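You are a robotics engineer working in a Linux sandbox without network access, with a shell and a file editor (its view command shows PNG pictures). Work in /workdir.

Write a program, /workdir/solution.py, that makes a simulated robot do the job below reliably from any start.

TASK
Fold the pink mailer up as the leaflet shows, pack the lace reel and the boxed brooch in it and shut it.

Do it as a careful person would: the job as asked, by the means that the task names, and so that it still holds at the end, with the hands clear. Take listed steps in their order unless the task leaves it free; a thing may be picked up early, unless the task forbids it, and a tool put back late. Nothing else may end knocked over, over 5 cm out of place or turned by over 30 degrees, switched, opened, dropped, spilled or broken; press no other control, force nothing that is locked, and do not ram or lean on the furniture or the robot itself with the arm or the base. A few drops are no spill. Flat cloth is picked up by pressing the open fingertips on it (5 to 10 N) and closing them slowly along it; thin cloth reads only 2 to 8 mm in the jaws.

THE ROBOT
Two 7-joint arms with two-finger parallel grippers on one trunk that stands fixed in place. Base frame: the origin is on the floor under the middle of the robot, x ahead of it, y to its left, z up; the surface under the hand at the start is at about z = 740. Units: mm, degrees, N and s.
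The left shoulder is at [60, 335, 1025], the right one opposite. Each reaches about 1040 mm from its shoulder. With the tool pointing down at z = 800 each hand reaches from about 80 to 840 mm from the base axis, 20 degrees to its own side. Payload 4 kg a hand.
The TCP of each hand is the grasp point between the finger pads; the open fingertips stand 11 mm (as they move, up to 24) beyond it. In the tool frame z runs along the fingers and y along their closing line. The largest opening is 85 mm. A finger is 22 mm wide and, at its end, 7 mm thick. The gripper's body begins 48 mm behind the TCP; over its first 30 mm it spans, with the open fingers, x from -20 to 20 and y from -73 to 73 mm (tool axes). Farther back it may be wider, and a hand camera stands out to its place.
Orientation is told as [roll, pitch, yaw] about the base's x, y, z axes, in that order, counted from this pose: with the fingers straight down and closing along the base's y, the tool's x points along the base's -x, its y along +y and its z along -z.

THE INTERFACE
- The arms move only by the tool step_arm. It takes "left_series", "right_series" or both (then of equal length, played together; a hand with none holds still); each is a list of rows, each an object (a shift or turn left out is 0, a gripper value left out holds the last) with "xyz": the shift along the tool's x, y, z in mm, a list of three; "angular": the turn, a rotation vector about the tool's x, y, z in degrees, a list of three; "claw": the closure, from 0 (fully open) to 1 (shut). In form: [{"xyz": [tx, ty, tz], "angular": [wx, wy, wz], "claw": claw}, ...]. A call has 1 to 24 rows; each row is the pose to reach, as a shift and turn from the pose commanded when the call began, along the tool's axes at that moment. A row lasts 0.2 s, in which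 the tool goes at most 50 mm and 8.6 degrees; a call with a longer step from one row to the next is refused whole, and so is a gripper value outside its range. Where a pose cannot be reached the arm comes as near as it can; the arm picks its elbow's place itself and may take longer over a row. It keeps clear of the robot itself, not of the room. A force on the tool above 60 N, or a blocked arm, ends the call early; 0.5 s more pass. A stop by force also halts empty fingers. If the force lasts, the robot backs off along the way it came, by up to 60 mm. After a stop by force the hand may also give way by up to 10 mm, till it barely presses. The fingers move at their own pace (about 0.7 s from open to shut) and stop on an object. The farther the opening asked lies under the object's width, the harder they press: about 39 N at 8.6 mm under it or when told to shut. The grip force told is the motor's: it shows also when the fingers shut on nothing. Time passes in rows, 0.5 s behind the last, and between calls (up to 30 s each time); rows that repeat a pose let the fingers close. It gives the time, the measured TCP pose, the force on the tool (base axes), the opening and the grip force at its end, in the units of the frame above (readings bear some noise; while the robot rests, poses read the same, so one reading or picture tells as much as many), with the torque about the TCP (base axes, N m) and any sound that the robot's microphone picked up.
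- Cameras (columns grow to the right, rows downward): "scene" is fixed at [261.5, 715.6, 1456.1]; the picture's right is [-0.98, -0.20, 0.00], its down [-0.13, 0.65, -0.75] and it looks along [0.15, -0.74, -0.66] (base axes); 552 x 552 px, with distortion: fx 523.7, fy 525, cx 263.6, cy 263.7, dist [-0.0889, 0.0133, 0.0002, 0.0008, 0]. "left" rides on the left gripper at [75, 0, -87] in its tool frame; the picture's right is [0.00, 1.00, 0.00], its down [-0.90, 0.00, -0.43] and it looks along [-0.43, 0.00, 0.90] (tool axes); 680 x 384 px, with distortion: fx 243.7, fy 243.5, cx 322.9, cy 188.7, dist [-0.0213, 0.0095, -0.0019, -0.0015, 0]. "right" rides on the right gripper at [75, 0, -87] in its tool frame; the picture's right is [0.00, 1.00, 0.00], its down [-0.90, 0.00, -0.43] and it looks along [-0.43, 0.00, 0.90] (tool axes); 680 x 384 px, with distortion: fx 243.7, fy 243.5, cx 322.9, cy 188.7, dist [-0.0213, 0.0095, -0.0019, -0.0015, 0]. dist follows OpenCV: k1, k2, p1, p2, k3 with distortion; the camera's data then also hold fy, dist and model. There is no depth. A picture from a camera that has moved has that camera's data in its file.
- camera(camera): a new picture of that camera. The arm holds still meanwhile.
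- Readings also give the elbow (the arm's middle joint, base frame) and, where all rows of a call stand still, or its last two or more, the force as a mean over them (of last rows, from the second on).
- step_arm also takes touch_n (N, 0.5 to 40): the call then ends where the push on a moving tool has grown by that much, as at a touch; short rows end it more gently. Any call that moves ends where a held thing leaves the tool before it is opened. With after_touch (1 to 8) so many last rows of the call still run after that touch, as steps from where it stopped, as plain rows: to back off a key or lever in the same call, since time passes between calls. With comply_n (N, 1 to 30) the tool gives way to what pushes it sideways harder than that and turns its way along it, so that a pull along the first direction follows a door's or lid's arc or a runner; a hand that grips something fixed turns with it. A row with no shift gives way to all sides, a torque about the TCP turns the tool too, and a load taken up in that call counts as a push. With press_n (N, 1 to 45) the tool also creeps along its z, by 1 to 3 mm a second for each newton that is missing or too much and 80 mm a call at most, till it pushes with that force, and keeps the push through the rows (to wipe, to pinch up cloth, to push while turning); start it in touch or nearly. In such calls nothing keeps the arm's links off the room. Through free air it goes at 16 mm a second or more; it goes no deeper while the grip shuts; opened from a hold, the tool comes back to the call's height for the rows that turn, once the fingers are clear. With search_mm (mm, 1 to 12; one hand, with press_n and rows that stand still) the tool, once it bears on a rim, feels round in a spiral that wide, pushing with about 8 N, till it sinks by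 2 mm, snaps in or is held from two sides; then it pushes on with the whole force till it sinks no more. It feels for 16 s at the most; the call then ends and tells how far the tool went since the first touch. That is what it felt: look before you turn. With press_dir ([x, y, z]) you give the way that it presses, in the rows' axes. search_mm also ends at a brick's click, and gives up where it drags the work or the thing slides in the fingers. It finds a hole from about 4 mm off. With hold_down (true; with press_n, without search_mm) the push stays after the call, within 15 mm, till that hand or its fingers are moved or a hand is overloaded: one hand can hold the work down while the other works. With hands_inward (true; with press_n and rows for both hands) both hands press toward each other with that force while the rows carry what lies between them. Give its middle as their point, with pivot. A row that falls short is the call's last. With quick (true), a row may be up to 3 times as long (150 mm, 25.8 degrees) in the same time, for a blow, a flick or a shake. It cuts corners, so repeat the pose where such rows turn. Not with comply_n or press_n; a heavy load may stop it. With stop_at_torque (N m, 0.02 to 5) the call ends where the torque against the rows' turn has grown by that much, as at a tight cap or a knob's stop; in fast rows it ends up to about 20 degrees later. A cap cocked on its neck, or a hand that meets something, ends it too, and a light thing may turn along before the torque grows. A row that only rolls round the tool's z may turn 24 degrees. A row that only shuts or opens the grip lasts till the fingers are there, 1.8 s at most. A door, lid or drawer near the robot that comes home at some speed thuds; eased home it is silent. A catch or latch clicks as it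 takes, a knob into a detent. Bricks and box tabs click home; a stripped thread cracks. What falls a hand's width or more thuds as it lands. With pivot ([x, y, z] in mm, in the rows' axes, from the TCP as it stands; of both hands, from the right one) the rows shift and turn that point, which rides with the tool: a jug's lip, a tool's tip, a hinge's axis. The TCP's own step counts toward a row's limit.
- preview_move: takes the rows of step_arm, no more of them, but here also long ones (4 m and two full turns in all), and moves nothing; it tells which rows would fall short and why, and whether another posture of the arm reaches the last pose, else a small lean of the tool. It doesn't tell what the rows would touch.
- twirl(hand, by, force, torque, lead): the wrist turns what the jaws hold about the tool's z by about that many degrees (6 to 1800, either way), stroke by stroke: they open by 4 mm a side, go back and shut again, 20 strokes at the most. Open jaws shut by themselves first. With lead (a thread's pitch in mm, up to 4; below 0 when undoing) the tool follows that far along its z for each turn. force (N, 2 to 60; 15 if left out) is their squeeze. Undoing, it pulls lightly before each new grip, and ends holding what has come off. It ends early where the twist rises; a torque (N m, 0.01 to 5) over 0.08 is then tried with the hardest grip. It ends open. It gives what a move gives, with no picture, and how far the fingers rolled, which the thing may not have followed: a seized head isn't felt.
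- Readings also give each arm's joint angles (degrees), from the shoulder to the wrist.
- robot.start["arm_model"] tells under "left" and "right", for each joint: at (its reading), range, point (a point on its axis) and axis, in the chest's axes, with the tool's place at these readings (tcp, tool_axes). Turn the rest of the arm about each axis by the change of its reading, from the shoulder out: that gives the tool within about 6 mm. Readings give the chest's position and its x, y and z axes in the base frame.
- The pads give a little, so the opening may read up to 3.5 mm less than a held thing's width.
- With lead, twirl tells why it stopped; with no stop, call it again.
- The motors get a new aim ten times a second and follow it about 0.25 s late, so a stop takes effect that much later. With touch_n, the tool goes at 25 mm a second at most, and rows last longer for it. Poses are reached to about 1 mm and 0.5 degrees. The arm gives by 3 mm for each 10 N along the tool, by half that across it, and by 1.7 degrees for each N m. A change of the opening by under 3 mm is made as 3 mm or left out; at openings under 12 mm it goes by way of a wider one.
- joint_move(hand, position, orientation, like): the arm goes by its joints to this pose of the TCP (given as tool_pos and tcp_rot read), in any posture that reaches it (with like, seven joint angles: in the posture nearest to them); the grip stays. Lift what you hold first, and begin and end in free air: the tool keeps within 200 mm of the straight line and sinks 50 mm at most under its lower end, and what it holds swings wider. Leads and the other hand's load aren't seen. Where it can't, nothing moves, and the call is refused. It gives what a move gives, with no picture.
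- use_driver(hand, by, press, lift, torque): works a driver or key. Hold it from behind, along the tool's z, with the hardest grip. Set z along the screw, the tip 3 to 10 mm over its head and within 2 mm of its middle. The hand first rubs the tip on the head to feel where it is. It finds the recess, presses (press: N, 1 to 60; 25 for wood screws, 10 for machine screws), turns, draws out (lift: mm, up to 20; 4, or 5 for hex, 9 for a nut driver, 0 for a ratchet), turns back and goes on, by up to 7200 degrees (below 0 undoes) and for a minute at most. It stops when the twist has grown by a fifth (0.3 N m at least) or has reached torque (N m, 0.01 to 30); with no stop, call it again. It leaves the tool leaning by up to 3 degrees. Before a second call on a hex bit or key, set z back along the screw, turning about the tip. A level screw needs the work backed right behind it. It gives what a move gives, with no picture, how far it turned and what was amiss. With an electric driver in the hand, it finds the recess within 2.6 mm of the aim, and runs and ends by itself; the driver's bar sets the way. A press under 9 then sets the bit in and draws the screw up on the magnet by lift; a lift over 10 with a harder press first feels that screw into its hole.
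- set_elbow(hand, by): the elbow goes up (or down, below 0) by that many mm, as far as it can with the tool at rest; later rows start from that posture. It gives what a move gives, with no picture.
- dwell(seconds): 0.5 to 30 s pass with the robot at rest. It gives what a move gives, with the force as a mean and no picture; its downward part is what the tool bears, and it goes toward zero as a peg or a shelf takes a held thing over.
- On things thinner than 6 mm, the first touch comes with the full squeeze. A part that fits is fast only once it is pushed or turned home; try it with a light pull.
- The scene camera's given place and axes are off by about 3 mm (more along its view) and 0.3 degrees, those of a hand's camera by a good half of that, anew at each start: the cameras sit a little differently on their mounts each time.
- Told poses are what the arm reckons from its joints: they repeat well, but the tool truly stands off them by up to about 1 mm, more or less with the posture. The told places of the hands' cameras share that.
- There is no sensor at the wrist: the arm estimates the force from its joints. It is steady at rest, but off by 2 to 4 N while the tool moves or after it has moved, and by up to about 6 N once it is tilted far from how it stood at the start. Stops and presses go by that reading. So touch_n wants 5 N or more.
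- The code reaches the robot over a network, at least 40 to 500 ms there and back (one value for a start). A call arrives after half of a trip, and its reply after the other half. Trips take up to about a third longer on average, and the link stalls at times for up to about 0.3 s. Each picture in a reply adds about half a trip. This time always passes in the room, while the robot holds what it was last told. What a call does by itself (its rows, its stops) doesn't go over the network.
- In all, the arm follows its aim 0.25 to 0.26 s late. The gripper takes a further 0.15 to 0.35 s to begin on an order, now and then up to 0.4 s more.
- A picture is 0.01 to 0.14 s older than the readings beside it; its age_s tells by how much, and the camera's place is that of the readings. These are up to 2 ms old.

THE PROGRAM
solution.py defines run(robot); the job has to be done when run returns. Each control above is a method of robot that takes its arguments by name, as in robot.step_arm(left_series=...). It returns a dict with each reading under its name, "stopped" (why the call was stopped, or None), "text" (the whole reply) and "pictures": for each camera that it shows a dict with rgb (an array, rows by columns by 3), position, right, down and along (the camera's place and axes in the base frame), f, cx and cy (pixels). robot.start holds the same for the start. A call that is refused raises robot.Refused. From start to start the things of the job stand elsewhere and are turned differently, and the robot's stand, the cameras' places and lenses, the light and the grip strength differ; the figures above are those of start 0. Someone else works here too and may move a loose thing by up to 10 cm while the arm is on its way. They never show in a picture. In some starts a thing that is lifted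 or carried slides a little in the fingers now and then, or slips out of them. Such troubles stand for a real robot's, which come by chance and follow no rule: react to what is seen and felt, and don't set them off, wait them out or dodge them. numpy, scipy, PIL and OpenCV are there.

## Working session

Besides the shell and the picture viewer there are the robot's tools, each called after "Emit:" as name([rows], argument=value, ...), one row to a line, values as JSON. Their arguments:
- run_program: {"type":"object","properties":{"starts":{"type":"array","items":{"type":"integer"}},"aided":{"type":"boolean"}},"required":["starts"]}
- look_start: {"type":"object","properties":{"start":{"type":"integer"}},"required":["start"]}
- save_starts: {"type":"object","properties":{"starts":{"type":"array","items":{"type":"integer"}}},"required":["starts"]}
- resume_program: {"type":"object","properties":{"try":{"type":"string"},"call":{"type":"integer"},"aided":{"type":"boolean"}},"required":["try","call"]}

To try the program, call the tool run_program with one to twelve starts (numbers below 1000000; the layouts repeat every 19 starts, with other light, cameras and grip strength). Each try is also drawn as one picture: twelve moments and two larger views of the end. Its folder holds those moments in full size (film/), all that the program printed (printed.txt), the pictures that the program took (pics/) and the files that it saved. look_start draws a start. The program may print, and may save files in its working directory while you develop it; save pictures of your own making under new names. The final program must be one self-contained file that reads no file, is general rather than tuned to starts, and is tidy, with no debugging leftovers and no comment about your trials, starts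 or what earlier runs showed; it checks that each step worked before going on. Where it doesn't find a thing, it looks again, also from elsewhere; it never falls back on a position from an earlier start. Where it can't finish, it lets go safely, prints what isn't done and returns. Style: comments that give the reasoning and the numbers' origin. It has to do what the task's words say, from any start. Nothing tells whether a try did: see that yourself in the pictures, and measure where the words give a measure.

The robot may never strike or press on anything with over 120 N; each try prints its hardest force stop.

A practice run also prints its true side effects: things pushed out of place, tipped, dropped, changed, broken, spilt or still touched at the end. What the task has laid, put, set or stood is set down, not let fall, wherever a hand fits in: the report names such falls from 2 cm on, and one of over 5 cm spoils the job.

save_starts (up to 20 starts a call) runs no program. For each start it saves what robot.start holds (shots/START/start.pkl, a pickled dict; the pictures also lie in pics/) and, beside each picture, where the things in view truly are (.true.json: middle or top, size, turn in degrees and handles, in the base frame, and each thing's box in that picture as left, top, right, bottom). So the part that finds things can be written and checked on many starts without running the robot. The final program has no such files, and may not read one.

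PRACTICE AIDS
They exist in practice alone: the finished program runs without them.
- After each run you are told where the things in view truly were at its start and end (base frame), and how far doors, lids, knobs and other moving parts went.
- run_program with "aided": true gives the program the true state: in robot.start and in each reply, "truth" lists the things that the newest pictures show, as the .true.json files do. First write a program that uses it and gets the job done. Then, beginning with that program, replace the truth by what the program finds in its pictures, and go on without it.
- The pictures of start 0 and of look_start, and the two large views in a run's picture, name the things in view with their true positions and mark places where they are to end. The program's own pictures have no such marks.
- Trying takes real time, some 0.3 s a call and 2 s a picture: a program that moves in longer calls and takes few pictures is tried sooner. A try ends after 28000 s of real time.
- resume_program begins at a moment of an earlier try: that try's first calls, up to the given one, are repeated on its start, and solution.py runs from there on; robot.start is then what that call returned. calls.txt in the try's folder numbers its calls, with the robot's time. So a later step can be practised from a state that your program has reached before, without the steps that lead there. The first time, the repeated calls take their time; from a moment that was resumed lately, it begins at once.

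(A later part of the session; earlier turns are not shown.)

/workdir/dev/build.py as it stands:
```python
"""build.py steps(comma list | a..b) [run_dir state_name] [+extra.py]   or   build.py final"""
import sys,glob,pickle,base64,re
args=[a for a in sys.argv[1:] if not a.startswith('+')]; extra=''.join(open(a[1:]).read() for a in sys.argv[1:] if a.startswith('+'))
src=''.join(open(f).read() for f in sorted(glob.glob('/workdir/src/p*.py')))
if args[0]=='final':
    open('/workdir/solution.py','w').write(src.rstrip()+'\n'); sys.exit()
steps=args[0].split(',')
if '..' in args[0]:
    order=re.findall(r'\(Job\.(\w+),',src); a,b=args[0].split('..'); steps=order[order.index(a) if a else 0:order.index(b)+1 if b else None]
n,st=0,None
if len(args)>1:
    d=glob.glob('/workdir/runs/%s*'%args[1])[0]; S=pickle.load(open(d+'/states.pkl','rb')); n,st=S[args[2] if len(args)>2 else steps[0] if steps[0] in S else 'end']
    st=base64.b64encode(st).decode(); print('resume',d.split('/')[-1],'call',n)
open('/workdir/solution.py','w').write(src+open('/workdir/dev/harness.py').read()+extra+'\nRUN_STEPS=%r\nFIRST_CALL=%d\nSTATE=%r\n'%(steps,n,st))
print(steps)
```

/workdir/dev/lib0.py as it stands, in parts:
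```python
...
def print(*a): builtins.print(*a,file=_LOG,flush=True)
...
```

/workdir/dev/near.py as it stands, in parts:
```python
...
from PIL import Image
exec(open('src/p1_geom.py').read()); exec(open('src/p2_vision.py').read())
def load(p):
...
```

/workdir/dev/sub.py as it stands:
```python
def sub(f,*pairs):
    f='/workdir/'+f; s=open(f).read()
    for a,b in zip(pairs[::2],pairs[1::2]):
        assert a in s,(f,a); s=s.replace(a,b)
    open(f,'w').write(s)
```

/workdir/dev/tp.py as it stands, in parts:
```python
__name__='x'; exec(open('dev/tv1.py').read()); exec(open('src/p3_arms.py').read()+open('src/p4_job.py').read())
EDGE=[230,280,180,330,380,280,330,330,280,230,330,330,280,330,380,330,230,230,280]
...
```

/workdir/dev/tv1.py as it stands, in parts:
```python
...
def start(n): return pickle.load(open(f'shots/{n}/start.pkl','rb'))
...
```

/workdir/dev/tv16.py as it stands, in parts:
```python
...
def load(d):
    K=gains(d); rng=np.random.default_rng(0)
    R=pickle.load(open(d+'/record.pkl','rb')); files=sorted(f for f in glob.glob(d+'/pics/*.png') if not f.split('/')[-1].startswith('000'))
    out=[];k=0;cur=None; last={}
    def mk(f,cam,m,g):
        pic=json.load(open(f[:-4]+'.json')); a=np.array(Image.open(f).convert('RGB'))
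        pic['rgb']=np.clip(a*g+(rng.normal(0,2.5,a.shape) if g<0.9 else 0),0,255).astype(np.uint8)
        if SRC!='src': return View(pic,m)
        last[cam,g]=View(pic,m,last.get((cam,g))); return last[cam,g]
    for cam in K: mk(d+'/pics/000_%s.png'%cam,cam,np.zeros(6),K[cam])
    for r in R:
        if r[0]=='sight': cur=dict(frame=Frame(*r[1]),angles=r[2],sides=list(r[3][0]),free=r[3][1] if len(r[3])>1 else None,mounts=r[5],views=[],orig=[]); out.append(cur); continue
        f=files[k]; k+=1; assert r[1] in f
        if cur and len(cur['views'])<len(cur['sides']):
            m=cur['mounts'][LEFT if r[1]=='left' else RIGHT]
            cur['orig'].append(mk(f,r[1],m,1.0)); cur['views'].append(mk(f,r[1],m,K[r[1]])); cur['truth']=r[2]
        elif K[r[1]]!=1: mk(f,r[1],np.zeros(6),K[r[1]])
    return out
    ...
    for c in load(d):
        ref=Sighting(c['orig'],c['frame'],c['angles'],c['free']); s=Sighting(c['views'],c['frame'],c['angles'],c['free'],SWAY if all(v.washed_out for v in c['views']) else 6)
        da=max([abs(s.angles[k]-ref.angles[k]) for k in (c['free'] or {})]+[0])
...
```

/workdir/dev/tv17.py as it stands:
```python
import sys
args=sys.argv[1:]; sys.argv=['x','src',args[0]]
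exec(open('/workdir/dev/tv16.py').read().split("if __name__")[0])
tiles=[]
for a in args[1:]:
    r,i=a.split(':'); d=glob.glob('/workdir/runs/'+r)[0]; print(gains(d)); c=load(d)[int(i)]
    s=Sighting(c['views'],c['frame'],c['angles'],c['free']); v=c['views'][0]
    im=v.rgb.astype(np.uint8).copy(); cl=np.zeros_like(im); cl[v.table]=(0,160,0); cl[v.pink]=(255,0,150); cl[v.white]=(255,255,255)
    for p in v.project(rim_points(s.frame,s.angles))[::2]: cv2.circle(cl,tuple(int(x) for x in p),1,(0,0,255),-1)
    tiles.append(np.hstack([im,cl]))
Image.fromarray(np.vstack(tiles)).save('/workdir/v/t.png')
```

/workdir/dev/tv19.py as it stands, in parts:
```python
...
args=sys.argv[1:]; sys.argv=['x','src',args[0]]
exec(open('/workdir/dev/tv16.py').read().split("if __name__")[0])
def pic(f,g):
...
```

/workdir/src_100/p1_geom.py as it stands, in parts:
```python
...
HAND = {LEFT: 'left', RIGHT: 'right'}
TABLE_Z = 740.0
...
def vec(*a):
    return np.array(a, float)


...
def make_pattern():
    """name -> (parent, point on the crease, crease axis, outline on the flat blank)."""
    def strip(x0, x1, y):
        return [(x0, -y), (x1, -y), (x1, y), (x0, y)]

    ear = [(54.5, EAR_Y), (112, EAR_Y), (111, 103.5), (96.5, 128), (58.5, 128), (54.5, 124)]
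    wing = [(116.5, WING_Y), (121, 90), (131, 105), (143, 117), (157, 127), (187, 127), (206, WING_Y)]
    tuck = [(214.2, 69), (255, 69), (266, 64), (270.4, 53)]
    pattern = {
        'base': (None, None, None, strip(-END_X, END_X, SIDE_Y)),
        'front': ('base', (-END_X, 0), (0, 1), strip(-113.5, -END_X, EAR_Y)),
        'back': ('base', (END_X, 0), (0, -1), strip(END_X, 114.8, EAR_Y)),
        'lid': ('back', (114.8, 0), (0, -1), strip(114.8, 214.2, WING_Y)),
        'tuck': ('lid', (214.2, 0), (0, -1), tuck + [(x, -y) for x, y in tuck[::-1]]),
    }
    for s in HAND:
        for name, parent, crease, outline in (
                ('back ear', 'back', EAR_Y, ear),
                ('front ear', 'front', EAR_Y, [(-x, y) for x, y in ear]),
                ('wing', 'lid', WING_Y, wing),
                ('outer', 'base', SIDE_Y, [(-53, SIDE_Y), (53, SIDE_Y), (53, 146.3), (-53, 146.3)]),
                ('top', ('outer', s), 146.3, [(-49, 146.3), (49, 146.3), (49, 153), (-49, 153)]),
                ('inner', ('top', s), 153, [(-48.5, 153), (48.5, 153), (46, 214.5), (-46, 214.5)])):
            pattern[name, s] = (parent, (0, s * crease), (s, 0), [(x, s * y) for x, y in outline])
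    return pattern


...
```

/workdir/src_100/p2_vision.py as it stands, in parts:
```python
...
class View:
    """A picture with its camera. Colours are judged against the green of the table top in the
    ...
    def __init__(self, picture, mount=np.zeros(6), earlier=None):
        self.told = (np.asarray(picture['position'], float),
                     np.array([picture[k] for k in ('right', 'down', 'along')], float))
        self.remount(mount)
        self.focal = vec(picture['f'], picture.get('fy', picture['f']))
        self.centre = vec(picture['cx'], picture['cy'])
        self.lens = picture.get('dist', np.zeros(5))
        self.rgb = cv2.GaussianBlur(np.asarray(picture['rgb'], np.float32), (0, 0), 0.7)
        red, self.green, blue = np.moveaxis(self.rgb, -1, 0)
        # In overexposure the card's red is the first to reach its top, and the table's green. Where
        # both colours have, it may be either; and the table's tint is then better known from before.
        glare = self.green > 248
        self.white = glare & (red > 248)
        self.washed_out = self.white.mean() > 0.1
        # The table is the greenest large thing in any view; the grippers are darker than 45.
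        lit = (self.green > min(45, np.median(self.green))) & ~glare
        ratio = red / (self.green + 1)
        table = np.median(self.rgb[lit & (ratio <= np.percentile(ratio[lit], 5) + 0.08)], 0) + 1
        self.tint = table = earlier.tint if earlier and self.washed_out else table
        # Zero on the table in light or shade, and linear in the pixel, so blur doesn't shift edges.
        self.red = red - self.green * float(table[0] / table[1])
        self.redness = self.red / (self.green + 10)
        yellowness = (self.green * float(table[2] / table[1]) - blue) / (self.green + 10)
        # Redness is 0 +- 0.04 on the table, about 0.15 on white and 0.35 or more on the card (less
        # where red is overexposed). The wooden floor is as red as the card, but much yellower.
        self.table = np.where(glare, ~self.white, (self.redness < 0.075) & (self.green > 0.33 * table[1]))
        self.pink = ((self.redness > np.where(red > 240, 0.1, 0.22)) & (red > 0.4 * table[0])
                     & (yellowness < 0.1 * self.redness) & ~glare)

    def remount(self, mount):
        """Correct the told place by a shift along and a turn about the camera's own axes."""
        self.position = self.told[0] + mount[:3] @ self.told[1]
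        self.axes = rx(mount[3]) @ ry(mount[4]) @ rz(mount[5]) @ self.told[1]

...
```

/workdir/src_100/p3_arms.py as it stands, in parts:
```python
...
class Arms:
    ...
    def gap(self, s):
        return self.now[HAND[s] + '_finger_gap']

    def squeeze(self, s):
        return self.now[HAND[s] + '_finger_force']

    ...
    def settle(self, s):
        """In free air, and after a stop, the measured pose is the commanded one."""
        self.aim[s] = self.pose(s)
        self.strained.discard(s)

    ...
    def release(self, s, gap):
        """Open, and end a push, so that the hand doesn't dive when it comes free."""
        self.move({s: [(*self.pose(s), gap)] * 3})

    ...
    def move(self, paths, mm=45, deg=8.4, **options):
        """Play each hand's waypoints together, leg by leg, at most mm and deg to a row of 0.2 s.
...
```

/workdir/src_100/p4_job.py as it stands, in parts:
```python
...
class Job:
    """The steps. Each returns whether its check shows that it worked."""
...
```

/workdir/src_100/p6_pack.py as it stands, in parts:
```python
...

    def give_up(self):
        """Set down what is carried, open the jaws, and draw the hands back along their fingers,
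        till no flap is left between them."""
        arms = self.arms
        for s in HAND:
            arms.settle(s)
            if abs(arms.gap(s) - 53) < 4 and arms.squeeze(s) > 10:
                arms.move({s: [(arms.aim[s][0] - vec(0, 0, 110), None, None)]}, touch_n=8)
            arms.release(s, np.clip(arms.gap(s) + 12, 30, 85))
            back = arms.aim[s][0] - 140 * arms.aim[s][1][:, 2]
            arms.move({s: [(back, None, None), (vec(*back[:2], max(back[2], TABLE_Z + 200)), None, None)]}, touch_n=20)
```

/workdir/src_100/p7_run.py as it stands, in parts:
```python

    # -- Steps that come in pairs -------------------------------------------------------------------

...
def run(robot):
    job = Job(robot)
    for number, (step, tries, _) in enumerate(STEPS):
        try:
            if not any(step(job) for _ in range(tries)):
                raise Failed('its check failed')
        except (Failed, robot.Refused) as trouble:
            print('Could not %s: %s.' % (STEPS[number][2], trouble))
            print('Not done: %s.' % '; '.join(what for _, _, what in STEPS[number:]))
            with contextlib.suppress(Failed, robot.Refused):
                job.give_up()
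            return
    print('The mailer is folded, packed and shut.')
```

```bash
cd /workdir && python - <<'E'
exec(open('dev/sub.py').read())
import glob
f=[g for g in glob.glob('src/p*.py') if 'def give_up' in open(g).read()][0]
s=open(f).read()
a=s.index("    def give_up(self):"); b=s.index("    # -- Steps that come in pairs")
s=s[:a]+'''    def give_up(self, s):
        """Set down what this hand carries, open its jaws, and draw it back along its fingers till no
        flap is left between them."""
        arms = self.arms
        arms.settle(s)
        if abs(arms.gap(s) - 53) < 4 and arms.squeeze(s) > 10:
            arms.move({s: [(arms.aim[s][0] - vec(0, 0, 110), None, None)]}, touch_n=8)
        arms.release(s, np.clip(arms.gap(s) + 12, 30, 85))
        back = arms.aim[s][0] - 140 * arms.aim[s][1][:, 2]
        arms.move({s: [(back, None, None), (vec(*back[:2], max(back[2], TABLE_Z + 200)), None, None)]}, touch_n=20)

'''+s[b:]
open(f,'w').write(s)
sub('src/p7_run.py',
"""            with contextlib.suppress(Failed, robot.Refused):
                job.give_up()
""","""            for s in HAND:
                with contextlib.suppress(Failed, robot.Refused):
                    job.give_up(s)
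""")
s=open('dev/tv16.py').read()
s=s.replace("all(v.washed_out for v in c['views'])","all(getattr(v,'washed_out',0) for v in c['views'])")
open('dev/tv16.py','w').write(s)
E
R="089_start11 089_start16 089_start17 089_start4 089_start7 089_start9 081_start62 081_start48"
for t in 185 210; do (python dev/tv16.py src_096 $t $R > /tmp/a.txt &  SWAY=1.5 python dev/tv16.py src $t $R > /tmp/b.txt; wait); echo $t; for f in a b; do python - <<E
import re,numpy as np
t=open('/tmp/$f.txt').read(); v=np.array(re.findall(r'([\d.]+),(\d+)/(\d+)\((\d+)\)',t),float)
print('$f', 'mean %.2f max %.1f angle max %d min support %d'%(v[:,0].mean(),v[:,0].max(),v[:,1].max(),v[:,2].min()))
E
done; done
cat > dev/x_giveup.py <<'E'

def _gu(self):
    for s in HAND:
        with contextlib.suppress(Failed): self.give_up(s)
    return True
Job.gu = _gu
E
python dev/build.py gu 098_start500009 first_ears +dev/x_giveup.py
```

```text
185
b mean 0.33 max 2.0 angle max 11 min support 78
210
b mean 0.69 max 4.1 angle max 72 min support 53
resume 098_start500009 call 47
['gu']Traceback (most recent call last):
  File "<stdin>", line 5, in <module>
ValueError: substring not found
Traceback (most recent call last):
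  File "/workdir/dev/tv16.py", line 35, in <module>
    ref=Sighting(c['orig'],c['frame'],c['angles'],c['free']); s=Sighting(c['views'],c['frame'],c['angles'],c['free'],SWAY if all(v.washed_out for v in c['views']) else 6)
                                                                                                                             ~~~^^^^^^^^^^^^^^^^^^^^^^^^^^^^^^^^^^
  File "/workdir/dev/tv16.py", line 35, in <genexpr>
    ref=Sighting(c['orig'],c['frame'],c['angles'],c['free']); s=Sighting(c['views'],c['frame'],c['angles'],c['free'],SWAY if all(v.washed_out for v in c['views']) else 6)
                                                                                                                                 ^^^^^^^^^^^^
AttributeError: 'View' object has no attribute 'washed_out'
Traceback (most recent call last):
  File "<stdin>", line 3, in <module>
IndexError: too many indices for array: array is 1-dimensional, but 2 were indexed
Traceback (most recent call last):
  File "/workdir/dev/tv16.py", line 35, in <module>
    ref=Sighting(c['orig'],c['frame'],c['angles'],c['free']); s=Sighting(c['views'],c['frame'],c['angles'],c['free'],SWAY if all(v.washed_out for v in c['views']) else 6)
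                                                                                                                             ~~~^^^^^^^^^^^^^^^^^^^^^^^^^^^^^^^^^^
  File "/workdir/dev/tv16.py", line 35, in <genexpr>
    ref=Sighting(c['orig'],c['frame'],c['angles'],c['free']); s=Sighting(c['views'],c['frame'],c['angles'],c['free'],SWAY if all(v.washed_out for v in c['views']) else 6)
                                                                                                                                 ^^^^^^^^^^^^
AttributeError: 'View' object has no attribute 'washed_out'
Traceback (most recent call last):
  File "<stdin>", line 3, in <module>
IndexError: too many indices for array: array is 1-dimensional, but 2 were indexed
```

```bash
cd /workdir && grep -n -A16 "def give_up" src/*.py | cut -c1-140; grep -n "give_up" src/*.py; tail -16 src/p7_run.py; head -5 src/p7_run.py
```

```text
src/p6_pack.py:301:    def give_up(self):
src/p6_pack.py-302-        """Set down what is carried, open the jaws, and draw the hands back along their fingers,
src/p6_pack.py-303-        till no flap is left between them."""
src/p6_pack.py-304-        arms = self.arms
src/p6_pack.py-305-        for s in HAND:
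src/p6_pack.py-306-            arms.settle(s)
src/p6_pack.py-307-            if abs(arms.gap(s) - 53) < 4 and arms.squeeze(s) > 10:
src/p6_pack.py-308-                arms.move({s: [(arms.aim[s][0] - vec(0, 0, 110), None, None)]}, touch_n=8)
src/p6_pack.py-309-            arms.release(s, np.clip(arms.gap(s) + 12, 30, 85))
src/p6_pack.py-310-            back = arms.aim[s][0] - 140 * arms.aim[s][1][:, 2]
src/p6_pack.py-311-            arms.move({s: [(back, None, None), (vec(*back[:2], max(back[2], TABLE_Z + 200)), None, None)]}, touch_n=20)
src/p6_pack.py:301:    def give_up(self):
src/p7_run.py:73:                job.give_up()
)


def run(robot):
    job = Job(robot)
    for number, (step, tries, _) in enumerate(STEPS):
        try:
            if not any(step(job) for _ in range(tries)):
                raise Failed('its check failed')
        except (Failed, robot.Refused) as trouble:
            print('Could not %s: %s.' % (STEPS[number][2], trouble))
            print('Not done: %s.' % '; '.join(what for _, _, what in STEPS[number:]))
            with contextlib.suppress(Failed, robot.Refused):
                job.give_up()
            return
    print('The mailer is folded, packed and shut.')

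    # -- Steps that come in pairs -------------------------------------------------------------------

    def pack_reel(self):
        return self.pack('round')
```

```bash
cd /workdir && python - <<'E'
exec(open('dev/sub.py').read())
f='src/p6_pack.py'
s=open(f).read()
a=s.index("    def give_up(self):")
s=s[:a]+'''    def give_up(self, s):
        """Set down what this hand carries, open its jaws, and draw it back along its fingers till no
        flap is left between them."""
        arms = self.arms
        arms.settle(s)
        if abs(arms.gap(s) - 53) < 4 and arms.squeeze(s) > 10:
            arms.move({s: [(arms.aim[s][0] - vec(0, 0, 110), None, None)]}, touch_n=8)
        arms.release(s, np.clip(arms.gap(s) + 12, 30, 85))
        back = arms.aim[s][0] - 140 * arms.aim[s][1][:, 2]
        arms.move({s: [(back, None, None), (vec(*back[:2], max(back[2], TABLE_Z + 200)), None, None)]}, touch_n=20)
'''
open(f,'w').write(s)
sub('src/p7_run.py',
"""            with contextlib.suppress(Failed, robot.Refused):
                job.give_up()
""","""            for s in HAND:
                with contextlib.suppress(Failed, robot.Refused):
                    job.give_up(s)
""")
s=open('dev/tv16.py').read()
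s=s.replace("all(v.washed_out for v in c['views'])","all(getattr(v,'washed_out',0) for v in c['views'])")
open('dev/tv16.py','w').write(s)
E
R="089_start11 089_start16 089_start17 089_start4 089_start7 089_start9 081_start62 081_start48"
for t in 185 210; do (python dev/tv16.py src_096 $t $R > /tmp/a.txt &  SWAY=1.5 python dev/tv16.py src $t $R > /tmp/b.txt; wait); echo $t; for f in a b; do python - <<E
import re,numpy as np
t=open('/tmp/$f.txt').read(); v=np.array(re.findall(r'([\d.]+),(\d+)/(\d+)\((\d+)\)',t),float)
print('$f', 'mean %.2f max %.1f angle max %d min support %d'%(v[:,0].mean(),v[:,0].max(),v[:,1].max(),v[:,2].min()))
E
done; done; cat /tmp/b.txt
python dev/build.py gu 098_start500009 first_ears +dev/x_giveup.py
```

```text
185
a mean 0.33 max 2.1 angle max 4 min support 82
b mean 0.33 max 2.0 angle max 11 min support 78
210
a mean 4.92 max 216.9 angle max 91 min support 5
b mean 0.69 max 4.1 angle max 72 min support 53
start11 1.6 1.4  0.5,3/249(361) 0.8,1/200(205) 1.4,1/98(124) 1.8,2/145(182) 0.4,0/103(111) 0.8,1/136(158) 0.1,0/182(188) 0.9,0/89(97) 0.3,0/98(98) 0.1,0/186(186) 0.5,4/391(306)
start16 1.4 1.4  0.4,0/350(379) 0.1,1/183(198) 0.7,1/148(142) 1.6,1/165(199) 0.7,0/106(131) 0.7,1/132(165) 0.1,0/187(204) 0.0,0/104(116) 0.6,0/89(102) 0.3,0/192(220) 0.5,0/325(371)
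start17 1.7 1.7  0.4,2/252(386) 0.7,2/160(148) 2.8,4/53(139) 1.1,1/129(216) 0.4,1/105(123) 0.5,1/132(157) 0.1,1/183(189) 0.5,0/85(103) 0.5,0/88(100) 0.5,0/90(93) 0.1,1/180(199) 0.6,1/326(380)
_start4 1.1 1.2  0.4,2/312(333) 0.1,0/184(191) 0.6,4/110(129) 1.0,1/174(195) 0.0,0/122(120) 0.2,0/163(159) 0.1,0/177(182) 0.0,0/102(105) 0.0,0/89(91) 0.0,0/185(189) 0.4,0/328(332)
_start7 1.4 1.4  0.1,1/314(391) 0.2,1/143(139) 1.0,1/115(134) 1.7,1/176(204) 0.5,1/99(105) 1.1,1/117(144) 0.2,1/180(181) 0.4,0/85(96) 0.8,0/81(95) 0.1,0/181(187) 1.1,1/396(340)
_start9 1.5 1.5  1.2,4/167(341) 1.4,5/106(130) 1.2,1/97(123) 0.6,1/121(180) 0.9,1/108(106) 4.1,1/80(154) 0.2,3/163(173) 0.3,0/92(99) 0.2,0/90(82) 0.1,0/183(183) 1.0,2/281(299)
start62 1.3 1.2  0.1,2/253(377) 1.1,72/116(161) 2.3,5/80(131) 2.2,1/157(170) 1.3,1/56(96) 1.8,1/64(109) 0.1,0/187(184) 0.2,0/98(99) 0.0,0/102(102) 0.0,0/176(182) 0.6,0/175(200)
start48 1.6 1.5  0.4,3/261(374) 0.8,2/151(170) 2.6,1/86(115) 1.9,2/148(168) 0.5,0/100(106) 0.6,1/94(117) 0.3,1/143(162) 0.0,0/97(101) 0.2,0/89(90) 0.2,0/166(186) 1.1,0/203(168)
mean 0.69
resume 098_start500009 call 47
['gu']
```

Emit:
resume_program(try="098_start500009", call=47, aided=true)

```text
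start 500009: the program crashed; ended at 118 s after 0 calls; force stops 0; side effects: mailer back is still touched; mailer right back ear is still touched; picture: runs/100_start500009/film.png
truly, at the start (base frame, mm): pink mailer middle [477.0, -24.0, 741.0], turned -52.0 degrees; lace reel middle [390.0, 309.0, 749.0], turned 139.0 degrees; pink mailer inside top [480.0, -21.0, 743.0], turned -52.0 degrees; boxed brooch middle [442.0, -300.0, 749.0], turned -93.0 degrees; pink mailer right front ear middle [476.0, -155.0, 741.0], turned to -0.0 degrees (shut 90.0, open 0.0); pink mailer right inner wall middle [590.0, -168.0, 741.0], turned to -0.0 degrees (shut 90.0, open 0.0); pink mailer right wall top middle [569.0, -141.0, 741.0], turned to -0.0 degrees (shut 90.0, open 0.0); pink mailer right outer wall middle [548.0, -114.0, 741.0], turned to -0.0 degrees (shut 90.0, open 0.0); pink mailer left inner wall middle [363.0, 121.0, 741.0], turned to -0.0 degrees (shut 90.0, open 0.0); pink mailer front wall middle [412.0, -75.0, 741.0], turned to 0.0 degrees (shut 90.0, open 0.0); pink mailer left back ear middle [477.0, 107.0, 741.0], turned to 0.0 degrees (shut 90.0, open 0.0); pink mailer left wall top middle [384.0, 94.0, 741.0], turned to -0.0 degrees (shut 90.0, open 0.0); pink mailer left outer wall middle [406.0, 67.0, 741.0], turned to -0.0 degrees (shut 90.0, open 0.0); pink mailer left lid wing middle [547.0, 153.0, 741.0], turned to 0.0 degrees (shut 90.0, open 0.0); pink mailer right back ear middle [604.0, -54.0, 741.0], turned to 0.0 degrees (shut 90.0, open 0.0); pink mailer left front ear middle [349.0, 7.0, 741.0], turned to -0.0 degrees (shut 90.0, open 0.0)
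truly, at the end (base frame, mm): pink mailer middle [429.0, -5.0, 742.0], turned -89.0 degrees; lace reel middle [390.0, 309.0, 749.0], turned 139.0 degrees; pink mailer inside top [433.0, -5.0, 743.0], turned -89.0 degrees; boxed brooch middle [442.0, -300.0, 749.0], turned -93.0 degrees; pink mailer right back ear middle [482.0, -107.0, 772.0], turned to 0.1 degrees (shut 90.0, open 0.0); pink mailer right outer wall middle [430.0, -120.0, 742.0], turned to 0.1 degrees (shut 90.0, open 0.0); pink mailer right wall top middle [431.0, -154.0, 742.0], turned to 0.0 degrees (shut 90.0, open 0.0); pink mailer right lid wing middle [482.0, -99.0, 854.0], turned to 0.1 degrees (shut 90.0, open 0.0); pink mailer back wall middle [481.0, -4.0, 773.0], turned to 89.8 degrees (shut 90.0, open 0.0); pink mailer right inner wall middle [431.0, -188.0, 742.0], turned to 0.0 degrees (shut 90.0, open 0.0); pink mailer right front ear middle [364.0, -103.0, 771.0], turned to -39.9 degrees (shut 90.0, open 0.0); pink mailer left inner wall middle [427.0, 179.0, 742.0], turned to 0.0 degrees (shut 90.0, open 0.0); pink mailer lid middle [481.0, -4.0, 854.0], turned to 0.6 degrees (shut 90.0, open 0.0); pink mailer front wall middle [377.0, -5.0, 773.0], turned to 88.9 degrees (shut 90.0, open 0.0); pink mailer left wall top middle [428.0, 145.0, 742.0], turned to 0.0 degrees (shut 90.0, open 0.0); pink mailer left lid wing middle [480.0, 91.0, 854.0], turned to 0.3 degrees (shut 90.0, open 0.0)
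truly, parts that move: pink mailer right front ear turns from 90 (shut) to 0 (open) degrees: -0 at the start, -40 to 0.4 on the way, -39.9 at the end; pink mailer right inner wall turns from 90 (shut) to 0 (open) degrees: -0 at the start, -0 to -0 on the way, 0 at the end; pink mailer right wall top turns from 90 (shut) to 0 (open) degrees: -0 at the start, -0 to -0 on the way, 0 at the end; pink mailer right outer wall turns from 90 (shut) to 0 (open) degrees: -0 at the start, -0 to 0.1 on the way, 0.1 at the end; pink mailer left inner wall turns from 90 (shut) to 0 (open) degrees: -0 at the start, -0 to -0 on the way, 0 at the end; pink mailer front wall turns from 90 (shut) to 0 (open) degrees: 0 at the start, -0.1 to 143 on the way, 88.9 at the end; pink mailer left back ear turns from 90 (shut) to 0 (open) degrees: 0 at the start, 0 to 0.2 on the way, 0.2 at the end; pink mailer left wall top turns from 90 (shut) to 0 (open) degrees: -0 at the start, -0 to -0 on the way, 0 at the end
Traceback (most recent call last):
  File "solution.py", line 1676, in run
    spy = Spy(robot, FIRST_CALL); job = Job(spy); spy.arms = job.arms; STATES = {}
                                        ~~~^^^^^
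  File "solution.py", line 689, in __init__
    self.arms = Arms(robot)
                ~~~~^^^^^^^
  File "solution.py", line 525, in __init__
    self.views = {s: View(robot.start['pictures'][HAND[s]]) for s in HAND}  # the latest ones
                          ~~~~~~~~~~~~~~~~~~~~~~~^^^^^^^^^
KeyError: 'right'
```

```bash
cd /workdir && python - <<'E'
exec(open('dev/sub.py').read())
sub('src/p3_arms.py',
"""        self.views = {s: View(robot.start['pictures'][HAND[s]]) for s in HAND}  # the latest ones
""","""        self.views = dict.fromkeys(HAND)  # the latest ones
""")
s=open('dev/tv16.py').read()
s=s.replace("    for cam in K: mk(d+'/pics/000_%s.png'%cam,cam,np.zeros(6),K[cam])\n","")
open('dev/tv16.py','w').write(s)
s=open('dev/tv17.py').read()
s=s.replace("v=c['views'][0]","v=c['views'][0]; print(v.white.mean(),s.angles,c['angles'])")
open('dev/tv17.py','w').write(s)
E
python dev/tv17.py 210 081_start62:1 089_start17:2; python dev/build.py gu 098_start500009 first_ears +dev/x_giveup.py
```

```text
{'left': np.float32(1.313301), 'right': np.float32(1.1602615)}
0.15047870710784314 {'back': np.float64(-33.47112731140901), 'lid': np.float64(0.30972056007923093), 'front': np.float64(97.94895784088062), ('front ear', 1): -42, ('front ear', -1): -42} {'back': np.float64(36.90517970915105), 'lid': np.float64(0.30972056007923093), 'front': 92, ('front ear', 1): -42, ('front ear', -1): -42}
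{'left': np.float32(1.7342395), 'right': np.float32(1.65992)}
0.42234604779411766 {'back': 90, 'lid': np.float64(1.269011459315028), 'front': np.float64(90.2852905350668), ('front ear', 1): -42, ('front ear', -1): -42} {'back': 90, 'lid': np.float64(0.4559732405576509), 'front': np.float64(94.81581626179923), ('front ear', 1): -42, ('front ear', -1): -42}
resume 098_start500009 call 47
['gu']
```

View /workdir/v/t.png

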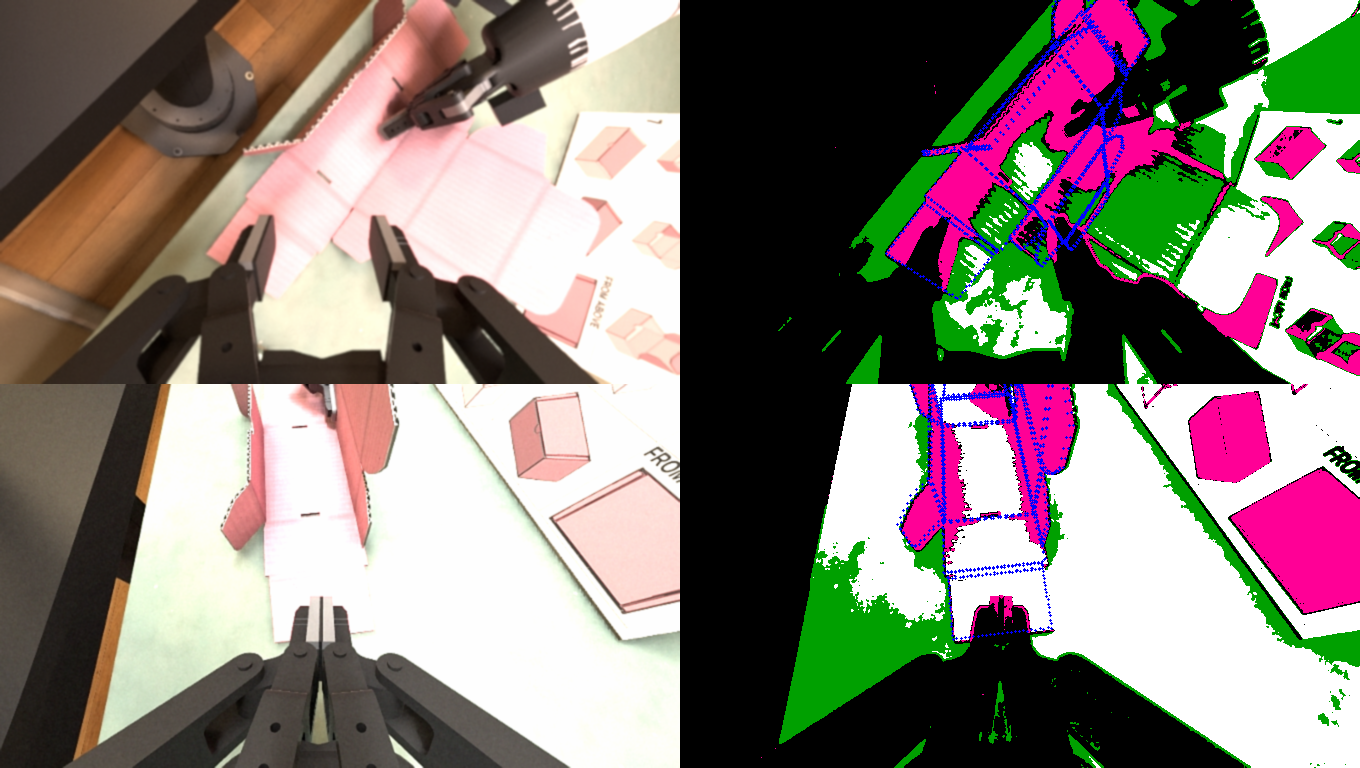

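Emit:
resume_program(try="098_start500009", call=47, aided=true)

```text
start 500009: the program ran to its end; ended at 138 s after 4 calls; force stops 0; side effects: none; picture: runs/101_start500009/film.png
truly, at the start (base frame, mm): pink mailer middle [477.0, -24.0, 741.0], turned -52.0 degrees; lace reel middle [390.0, 309.0, 749.0], turned 139.0 degrees; pink mailer inside top [480.0, -21.0, 743.0], turned -52.0 degrees; boxed brooch middle [442.0, -300.0, 749.0], turned -93.0 degrees; pink mailer right front ear middle [476.0, -155.0, 741.0], turned to -0.0 degrees (shut 90.0, open 0.0); pink mailer right inner wall middle [590.0, -168.0, 741.0], turned to -0.0 degrees (shut 90.0, open 0.0); pink mailer right wall top middle [569.0, -141.0, 741.0], turned to -0.0 degrees (shut 90.0, open 0.0); pink mailer right outer wall middle [548.0, -114.0, 741.0], turned to -0.0 degrees (shut 90.0, open 0.0); pink mailer left inner wall middle [363.0, 121.0, 741.0], turned to -0.0 degrees (shut 90.0, open 0.0); pink mailer front wall middle [412.0, -75.0, 741.0], turned to 0.0 degrees (shut 90.0, open 0.0); pink mailer left back ear middle [477.0, 107.0, 741.0], turned to 0.0 degrees (shut 90.0, open 0.0); pink mailer left wall top middle [384.0, 94.0, 741.0], turned to -0.0 degrees (shut 90.0, open 0.0); pink mailer left outer wall middle [406.0, 67.0, 741.0], turned to -0.0 degrees (shut 90.0, open 0.0); pink mailer left lid wing middle [547.0, 153.0, 741.0], turned to 0.0 degrees (shut 90.0, open 0.0); pink mailer right back ear middle [604.0, -54.0, 741.0], turned to 0.0 degrees (shut 90.0, open 0.0); pink mailer left front ear middle [349.0, 7.0, 741.0], turned to -0.0 degrees (shut 90.0, open 0.0)
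truly, at the end (base frame, mm): pink mailer middle [419.0, -19.0, 741.0], turned -100.0 degrees; lace reel middle [390.0, 309.0, 749.0], turned 139.0 degrees; pink mailer inside top [423.0, -20.0, 743.0], turned -100.0 degrees; boxed brooch middle [442.0, -300.0, 749.0], turned -93.0 degrees; pink mailer right lid wing middle [531.0, -136.0, 822.0], turned to 0.1 degrees (shut 90.0, open 0.0); pink mailer right back ear middle [472.0, -133.0, 763.0], turned to 1.4 degrees (shut 90.0, open 0.0); pink mailer tuck flap middle [602.0, -53.0, 877.0], turned to 0.0 degrees (shut 90.0, open 0.0); pink mailer right inner wall middle [386.0, -200.0, 742.0], turned to -0.0 degrees (shut 90.0, open 0.0); pink mailer lid middle [548.0, -43.0, 822.0], turned to -0.0 degrees (shut 90.0, open 0.0); pink mailer right wall top middle [392.0, -166.0, 742.0], turned to -0.0 degrees (shut 90.0, open 0.0); pink mailer right outer wall middle [399.0, -132.0, 742.0], turned to 0.0 degrees (shut 90.0, open 0.0); pink mailer right front ear middle [336.0, -102.0, 771.0], turned to -39.9 degrees (shut 90.0, open 0.0); pink mailer back wall middle [492.0, -32.0, 764.0], turned to 45.4 degrees (shut 90.0, open 0.0); pink mailer left inner wall middle [453.0, 162.0, 742.0], turned to 0.0 degrees (shut 90.0, open 0.0); pink mailer front wall middle [368.0, -9.0, 773.0], turned to 88.5 degrees (shut 90.0, open 0.0); pink mailer left wall top middle [447.0, 128.0, 742.0], turned to 0.0 degrees (shut 90.0, open 0.0)
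truly, parts that move: pink mailer right front ear turns from 90 (shut) to 0 (open) degrees: -0 at the start, -39.9 to -0 on the way, -39.9 at the end; pink mailer right inner wall turns from 90 (shut) to 0 (open) degrees: -0 at the start, -0 to -0 on the way, -0 at the end; pink mailer right wall top turns from 90 (shut) to 0 (open) degrees: -0 at the start, -0 to -0 on the way, -0 at the end; pink mailer right outer wall turns from 90 (shut) to 0 (open) degrees: -0 at the start, -0 to 0.4 on the way, 0 at the end; pink mailer left inner wall turns from 90 (shut) to 0 (open) degrees: -0 at the start, -0 to -0 on the way, 0 at the end; pink mailer front wall turns from 90 (shut) to 0 (open) degrees: 0 at the start, 0 to 88.9 on the way, 88.5 at the end; pink mailer left back ear turns from 90 (shut) to 0 (open) degrees: 0 at the start, 0 to 0.2 on the way, 0.2 at the end; pink mailer left wall top turns from 90 (shut) to 0 (open) degrees: -0 at the start, -0 to -0 on the way, 0 at the end
```

```bash
cd /workdir && python - <<'E'
f='src/p2_vision.py'
s=open(f).read()
a=s.index("        # In overexposure the card's red"); b=s.index("    def remount(")
s=s[:a]+'''        # The table is the greenest large thing in any view; the grippers are darker than 45. Where
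        # glare has washed it out, its tint is better known from an earlier picture.
        glare = self.green > 248
        self.washed_out = (glare & (red > 248)).mean() > 0.1
        lit = (self.green > min(45, np.median(self.green))) & ~glare
        ratio = red / (self.green + 1)
        table = np.median(self.rgb[lit & (ratio <= np.percentile(ratio[lit], 5) + 0.08)], 0) + 1
        self.tint = table = earlier.tint if earlier and self.washed_out else table
        # Zero on the table in light or shade, and linear in the pixel, so blur doesn't shift edges.
        self.red = red - self.green * float(table[0] / table[1])
        self.redness = self.red / (self.green + 10)
        yellowness = (self.green * float(table[2] / table[1]) - blue) / (self.green + 10)
        # Redness is 0 +- 0.04 on the table, about 0.15 on white and 0.35 or more on the card. The
        # wooden floor is as red as the card, but much yellower. In overexposure the card's red is the
        # first to reach its top, and the table's green; what has turned white may be either.
        self.pink = ((self.redness > np.where(red > 240, 0.1, 0.22)) & (red > 0.4 * table[0])
                     & (yellowness < 0.1 * self.redness) & ~glare)
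        self.white = (red > 248) & (self.green > 230) & ~self.pink
        self.table = (glare | (self.redness < 0.075) & (self.green > 0.33 * table[1])) & ~self.white

'''+s[b:]
open(f,'w').write(s)
E
R="089_start11 089_start16 089_start17 089_start4 089_start7 089_start9 081_start62 081_start48 081_start53 081_start66"
st(){ python - <<E
import re,numpy as np
t=open('/tmp/$1.txt').read(); v=np.array(re.findall(r'([\d.]+),(\d+)/(\d+)\((\d+)\)',t),float)
print('$2', 'mean %.2f max %.1f angle max %d min support %d'%(v[:,0].mean(),v[:,0].max(),v[:,1].max(),v[:,2].min()), [x for x in t.split() if re.match(r'([4-9]|\d\d+)\.\d,|\d\.\d,(1[2-9]|[2-9]\d)',x)])
E
}
for p in "185 205" "225 250" "280 70"; do set -- $p; (SWAY=1.5 python dev/tv16.py src $1 $R > /tmp/a.txt &  SWAY=1.5 python dev/tv16.py src $2 $R > /tmp/b.txt; wait); st a $1; st b $2; done
```

```text
185 mean 0.36 max 2.5 angle max 11 min support 75 []
205 mean 0.57 max 2.8 angle max 32 min support 73 ['0.6,32/107(161)']
225 mean 0.70 max 3.6 angle max 27 min support 55 ['0.8,27/106(161)']
250 mean 0.85 max 4.0 angle max 7 min support 35 ['4.0,4/35(131)']
280 mean 1.34 max 16.6 angle max 84 min support 18 ['5.0,5/26(131)', '0.8,84/104(170)', '6.0,9/32(106)', '16.6,2/18(117)']
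70 mean 0.33 max 2.2 angle max 6 min support 55 []
```

```bash
cd /workdir && python dev/build.py final && awk 'length>120' solution.py; grep -n "harness\|TRUTH\|open(" solution.py; cp solution.py cand_102.py; rm -rf src_100 cand_100.py; cp -r src src_102
```

```text
(no output)
```

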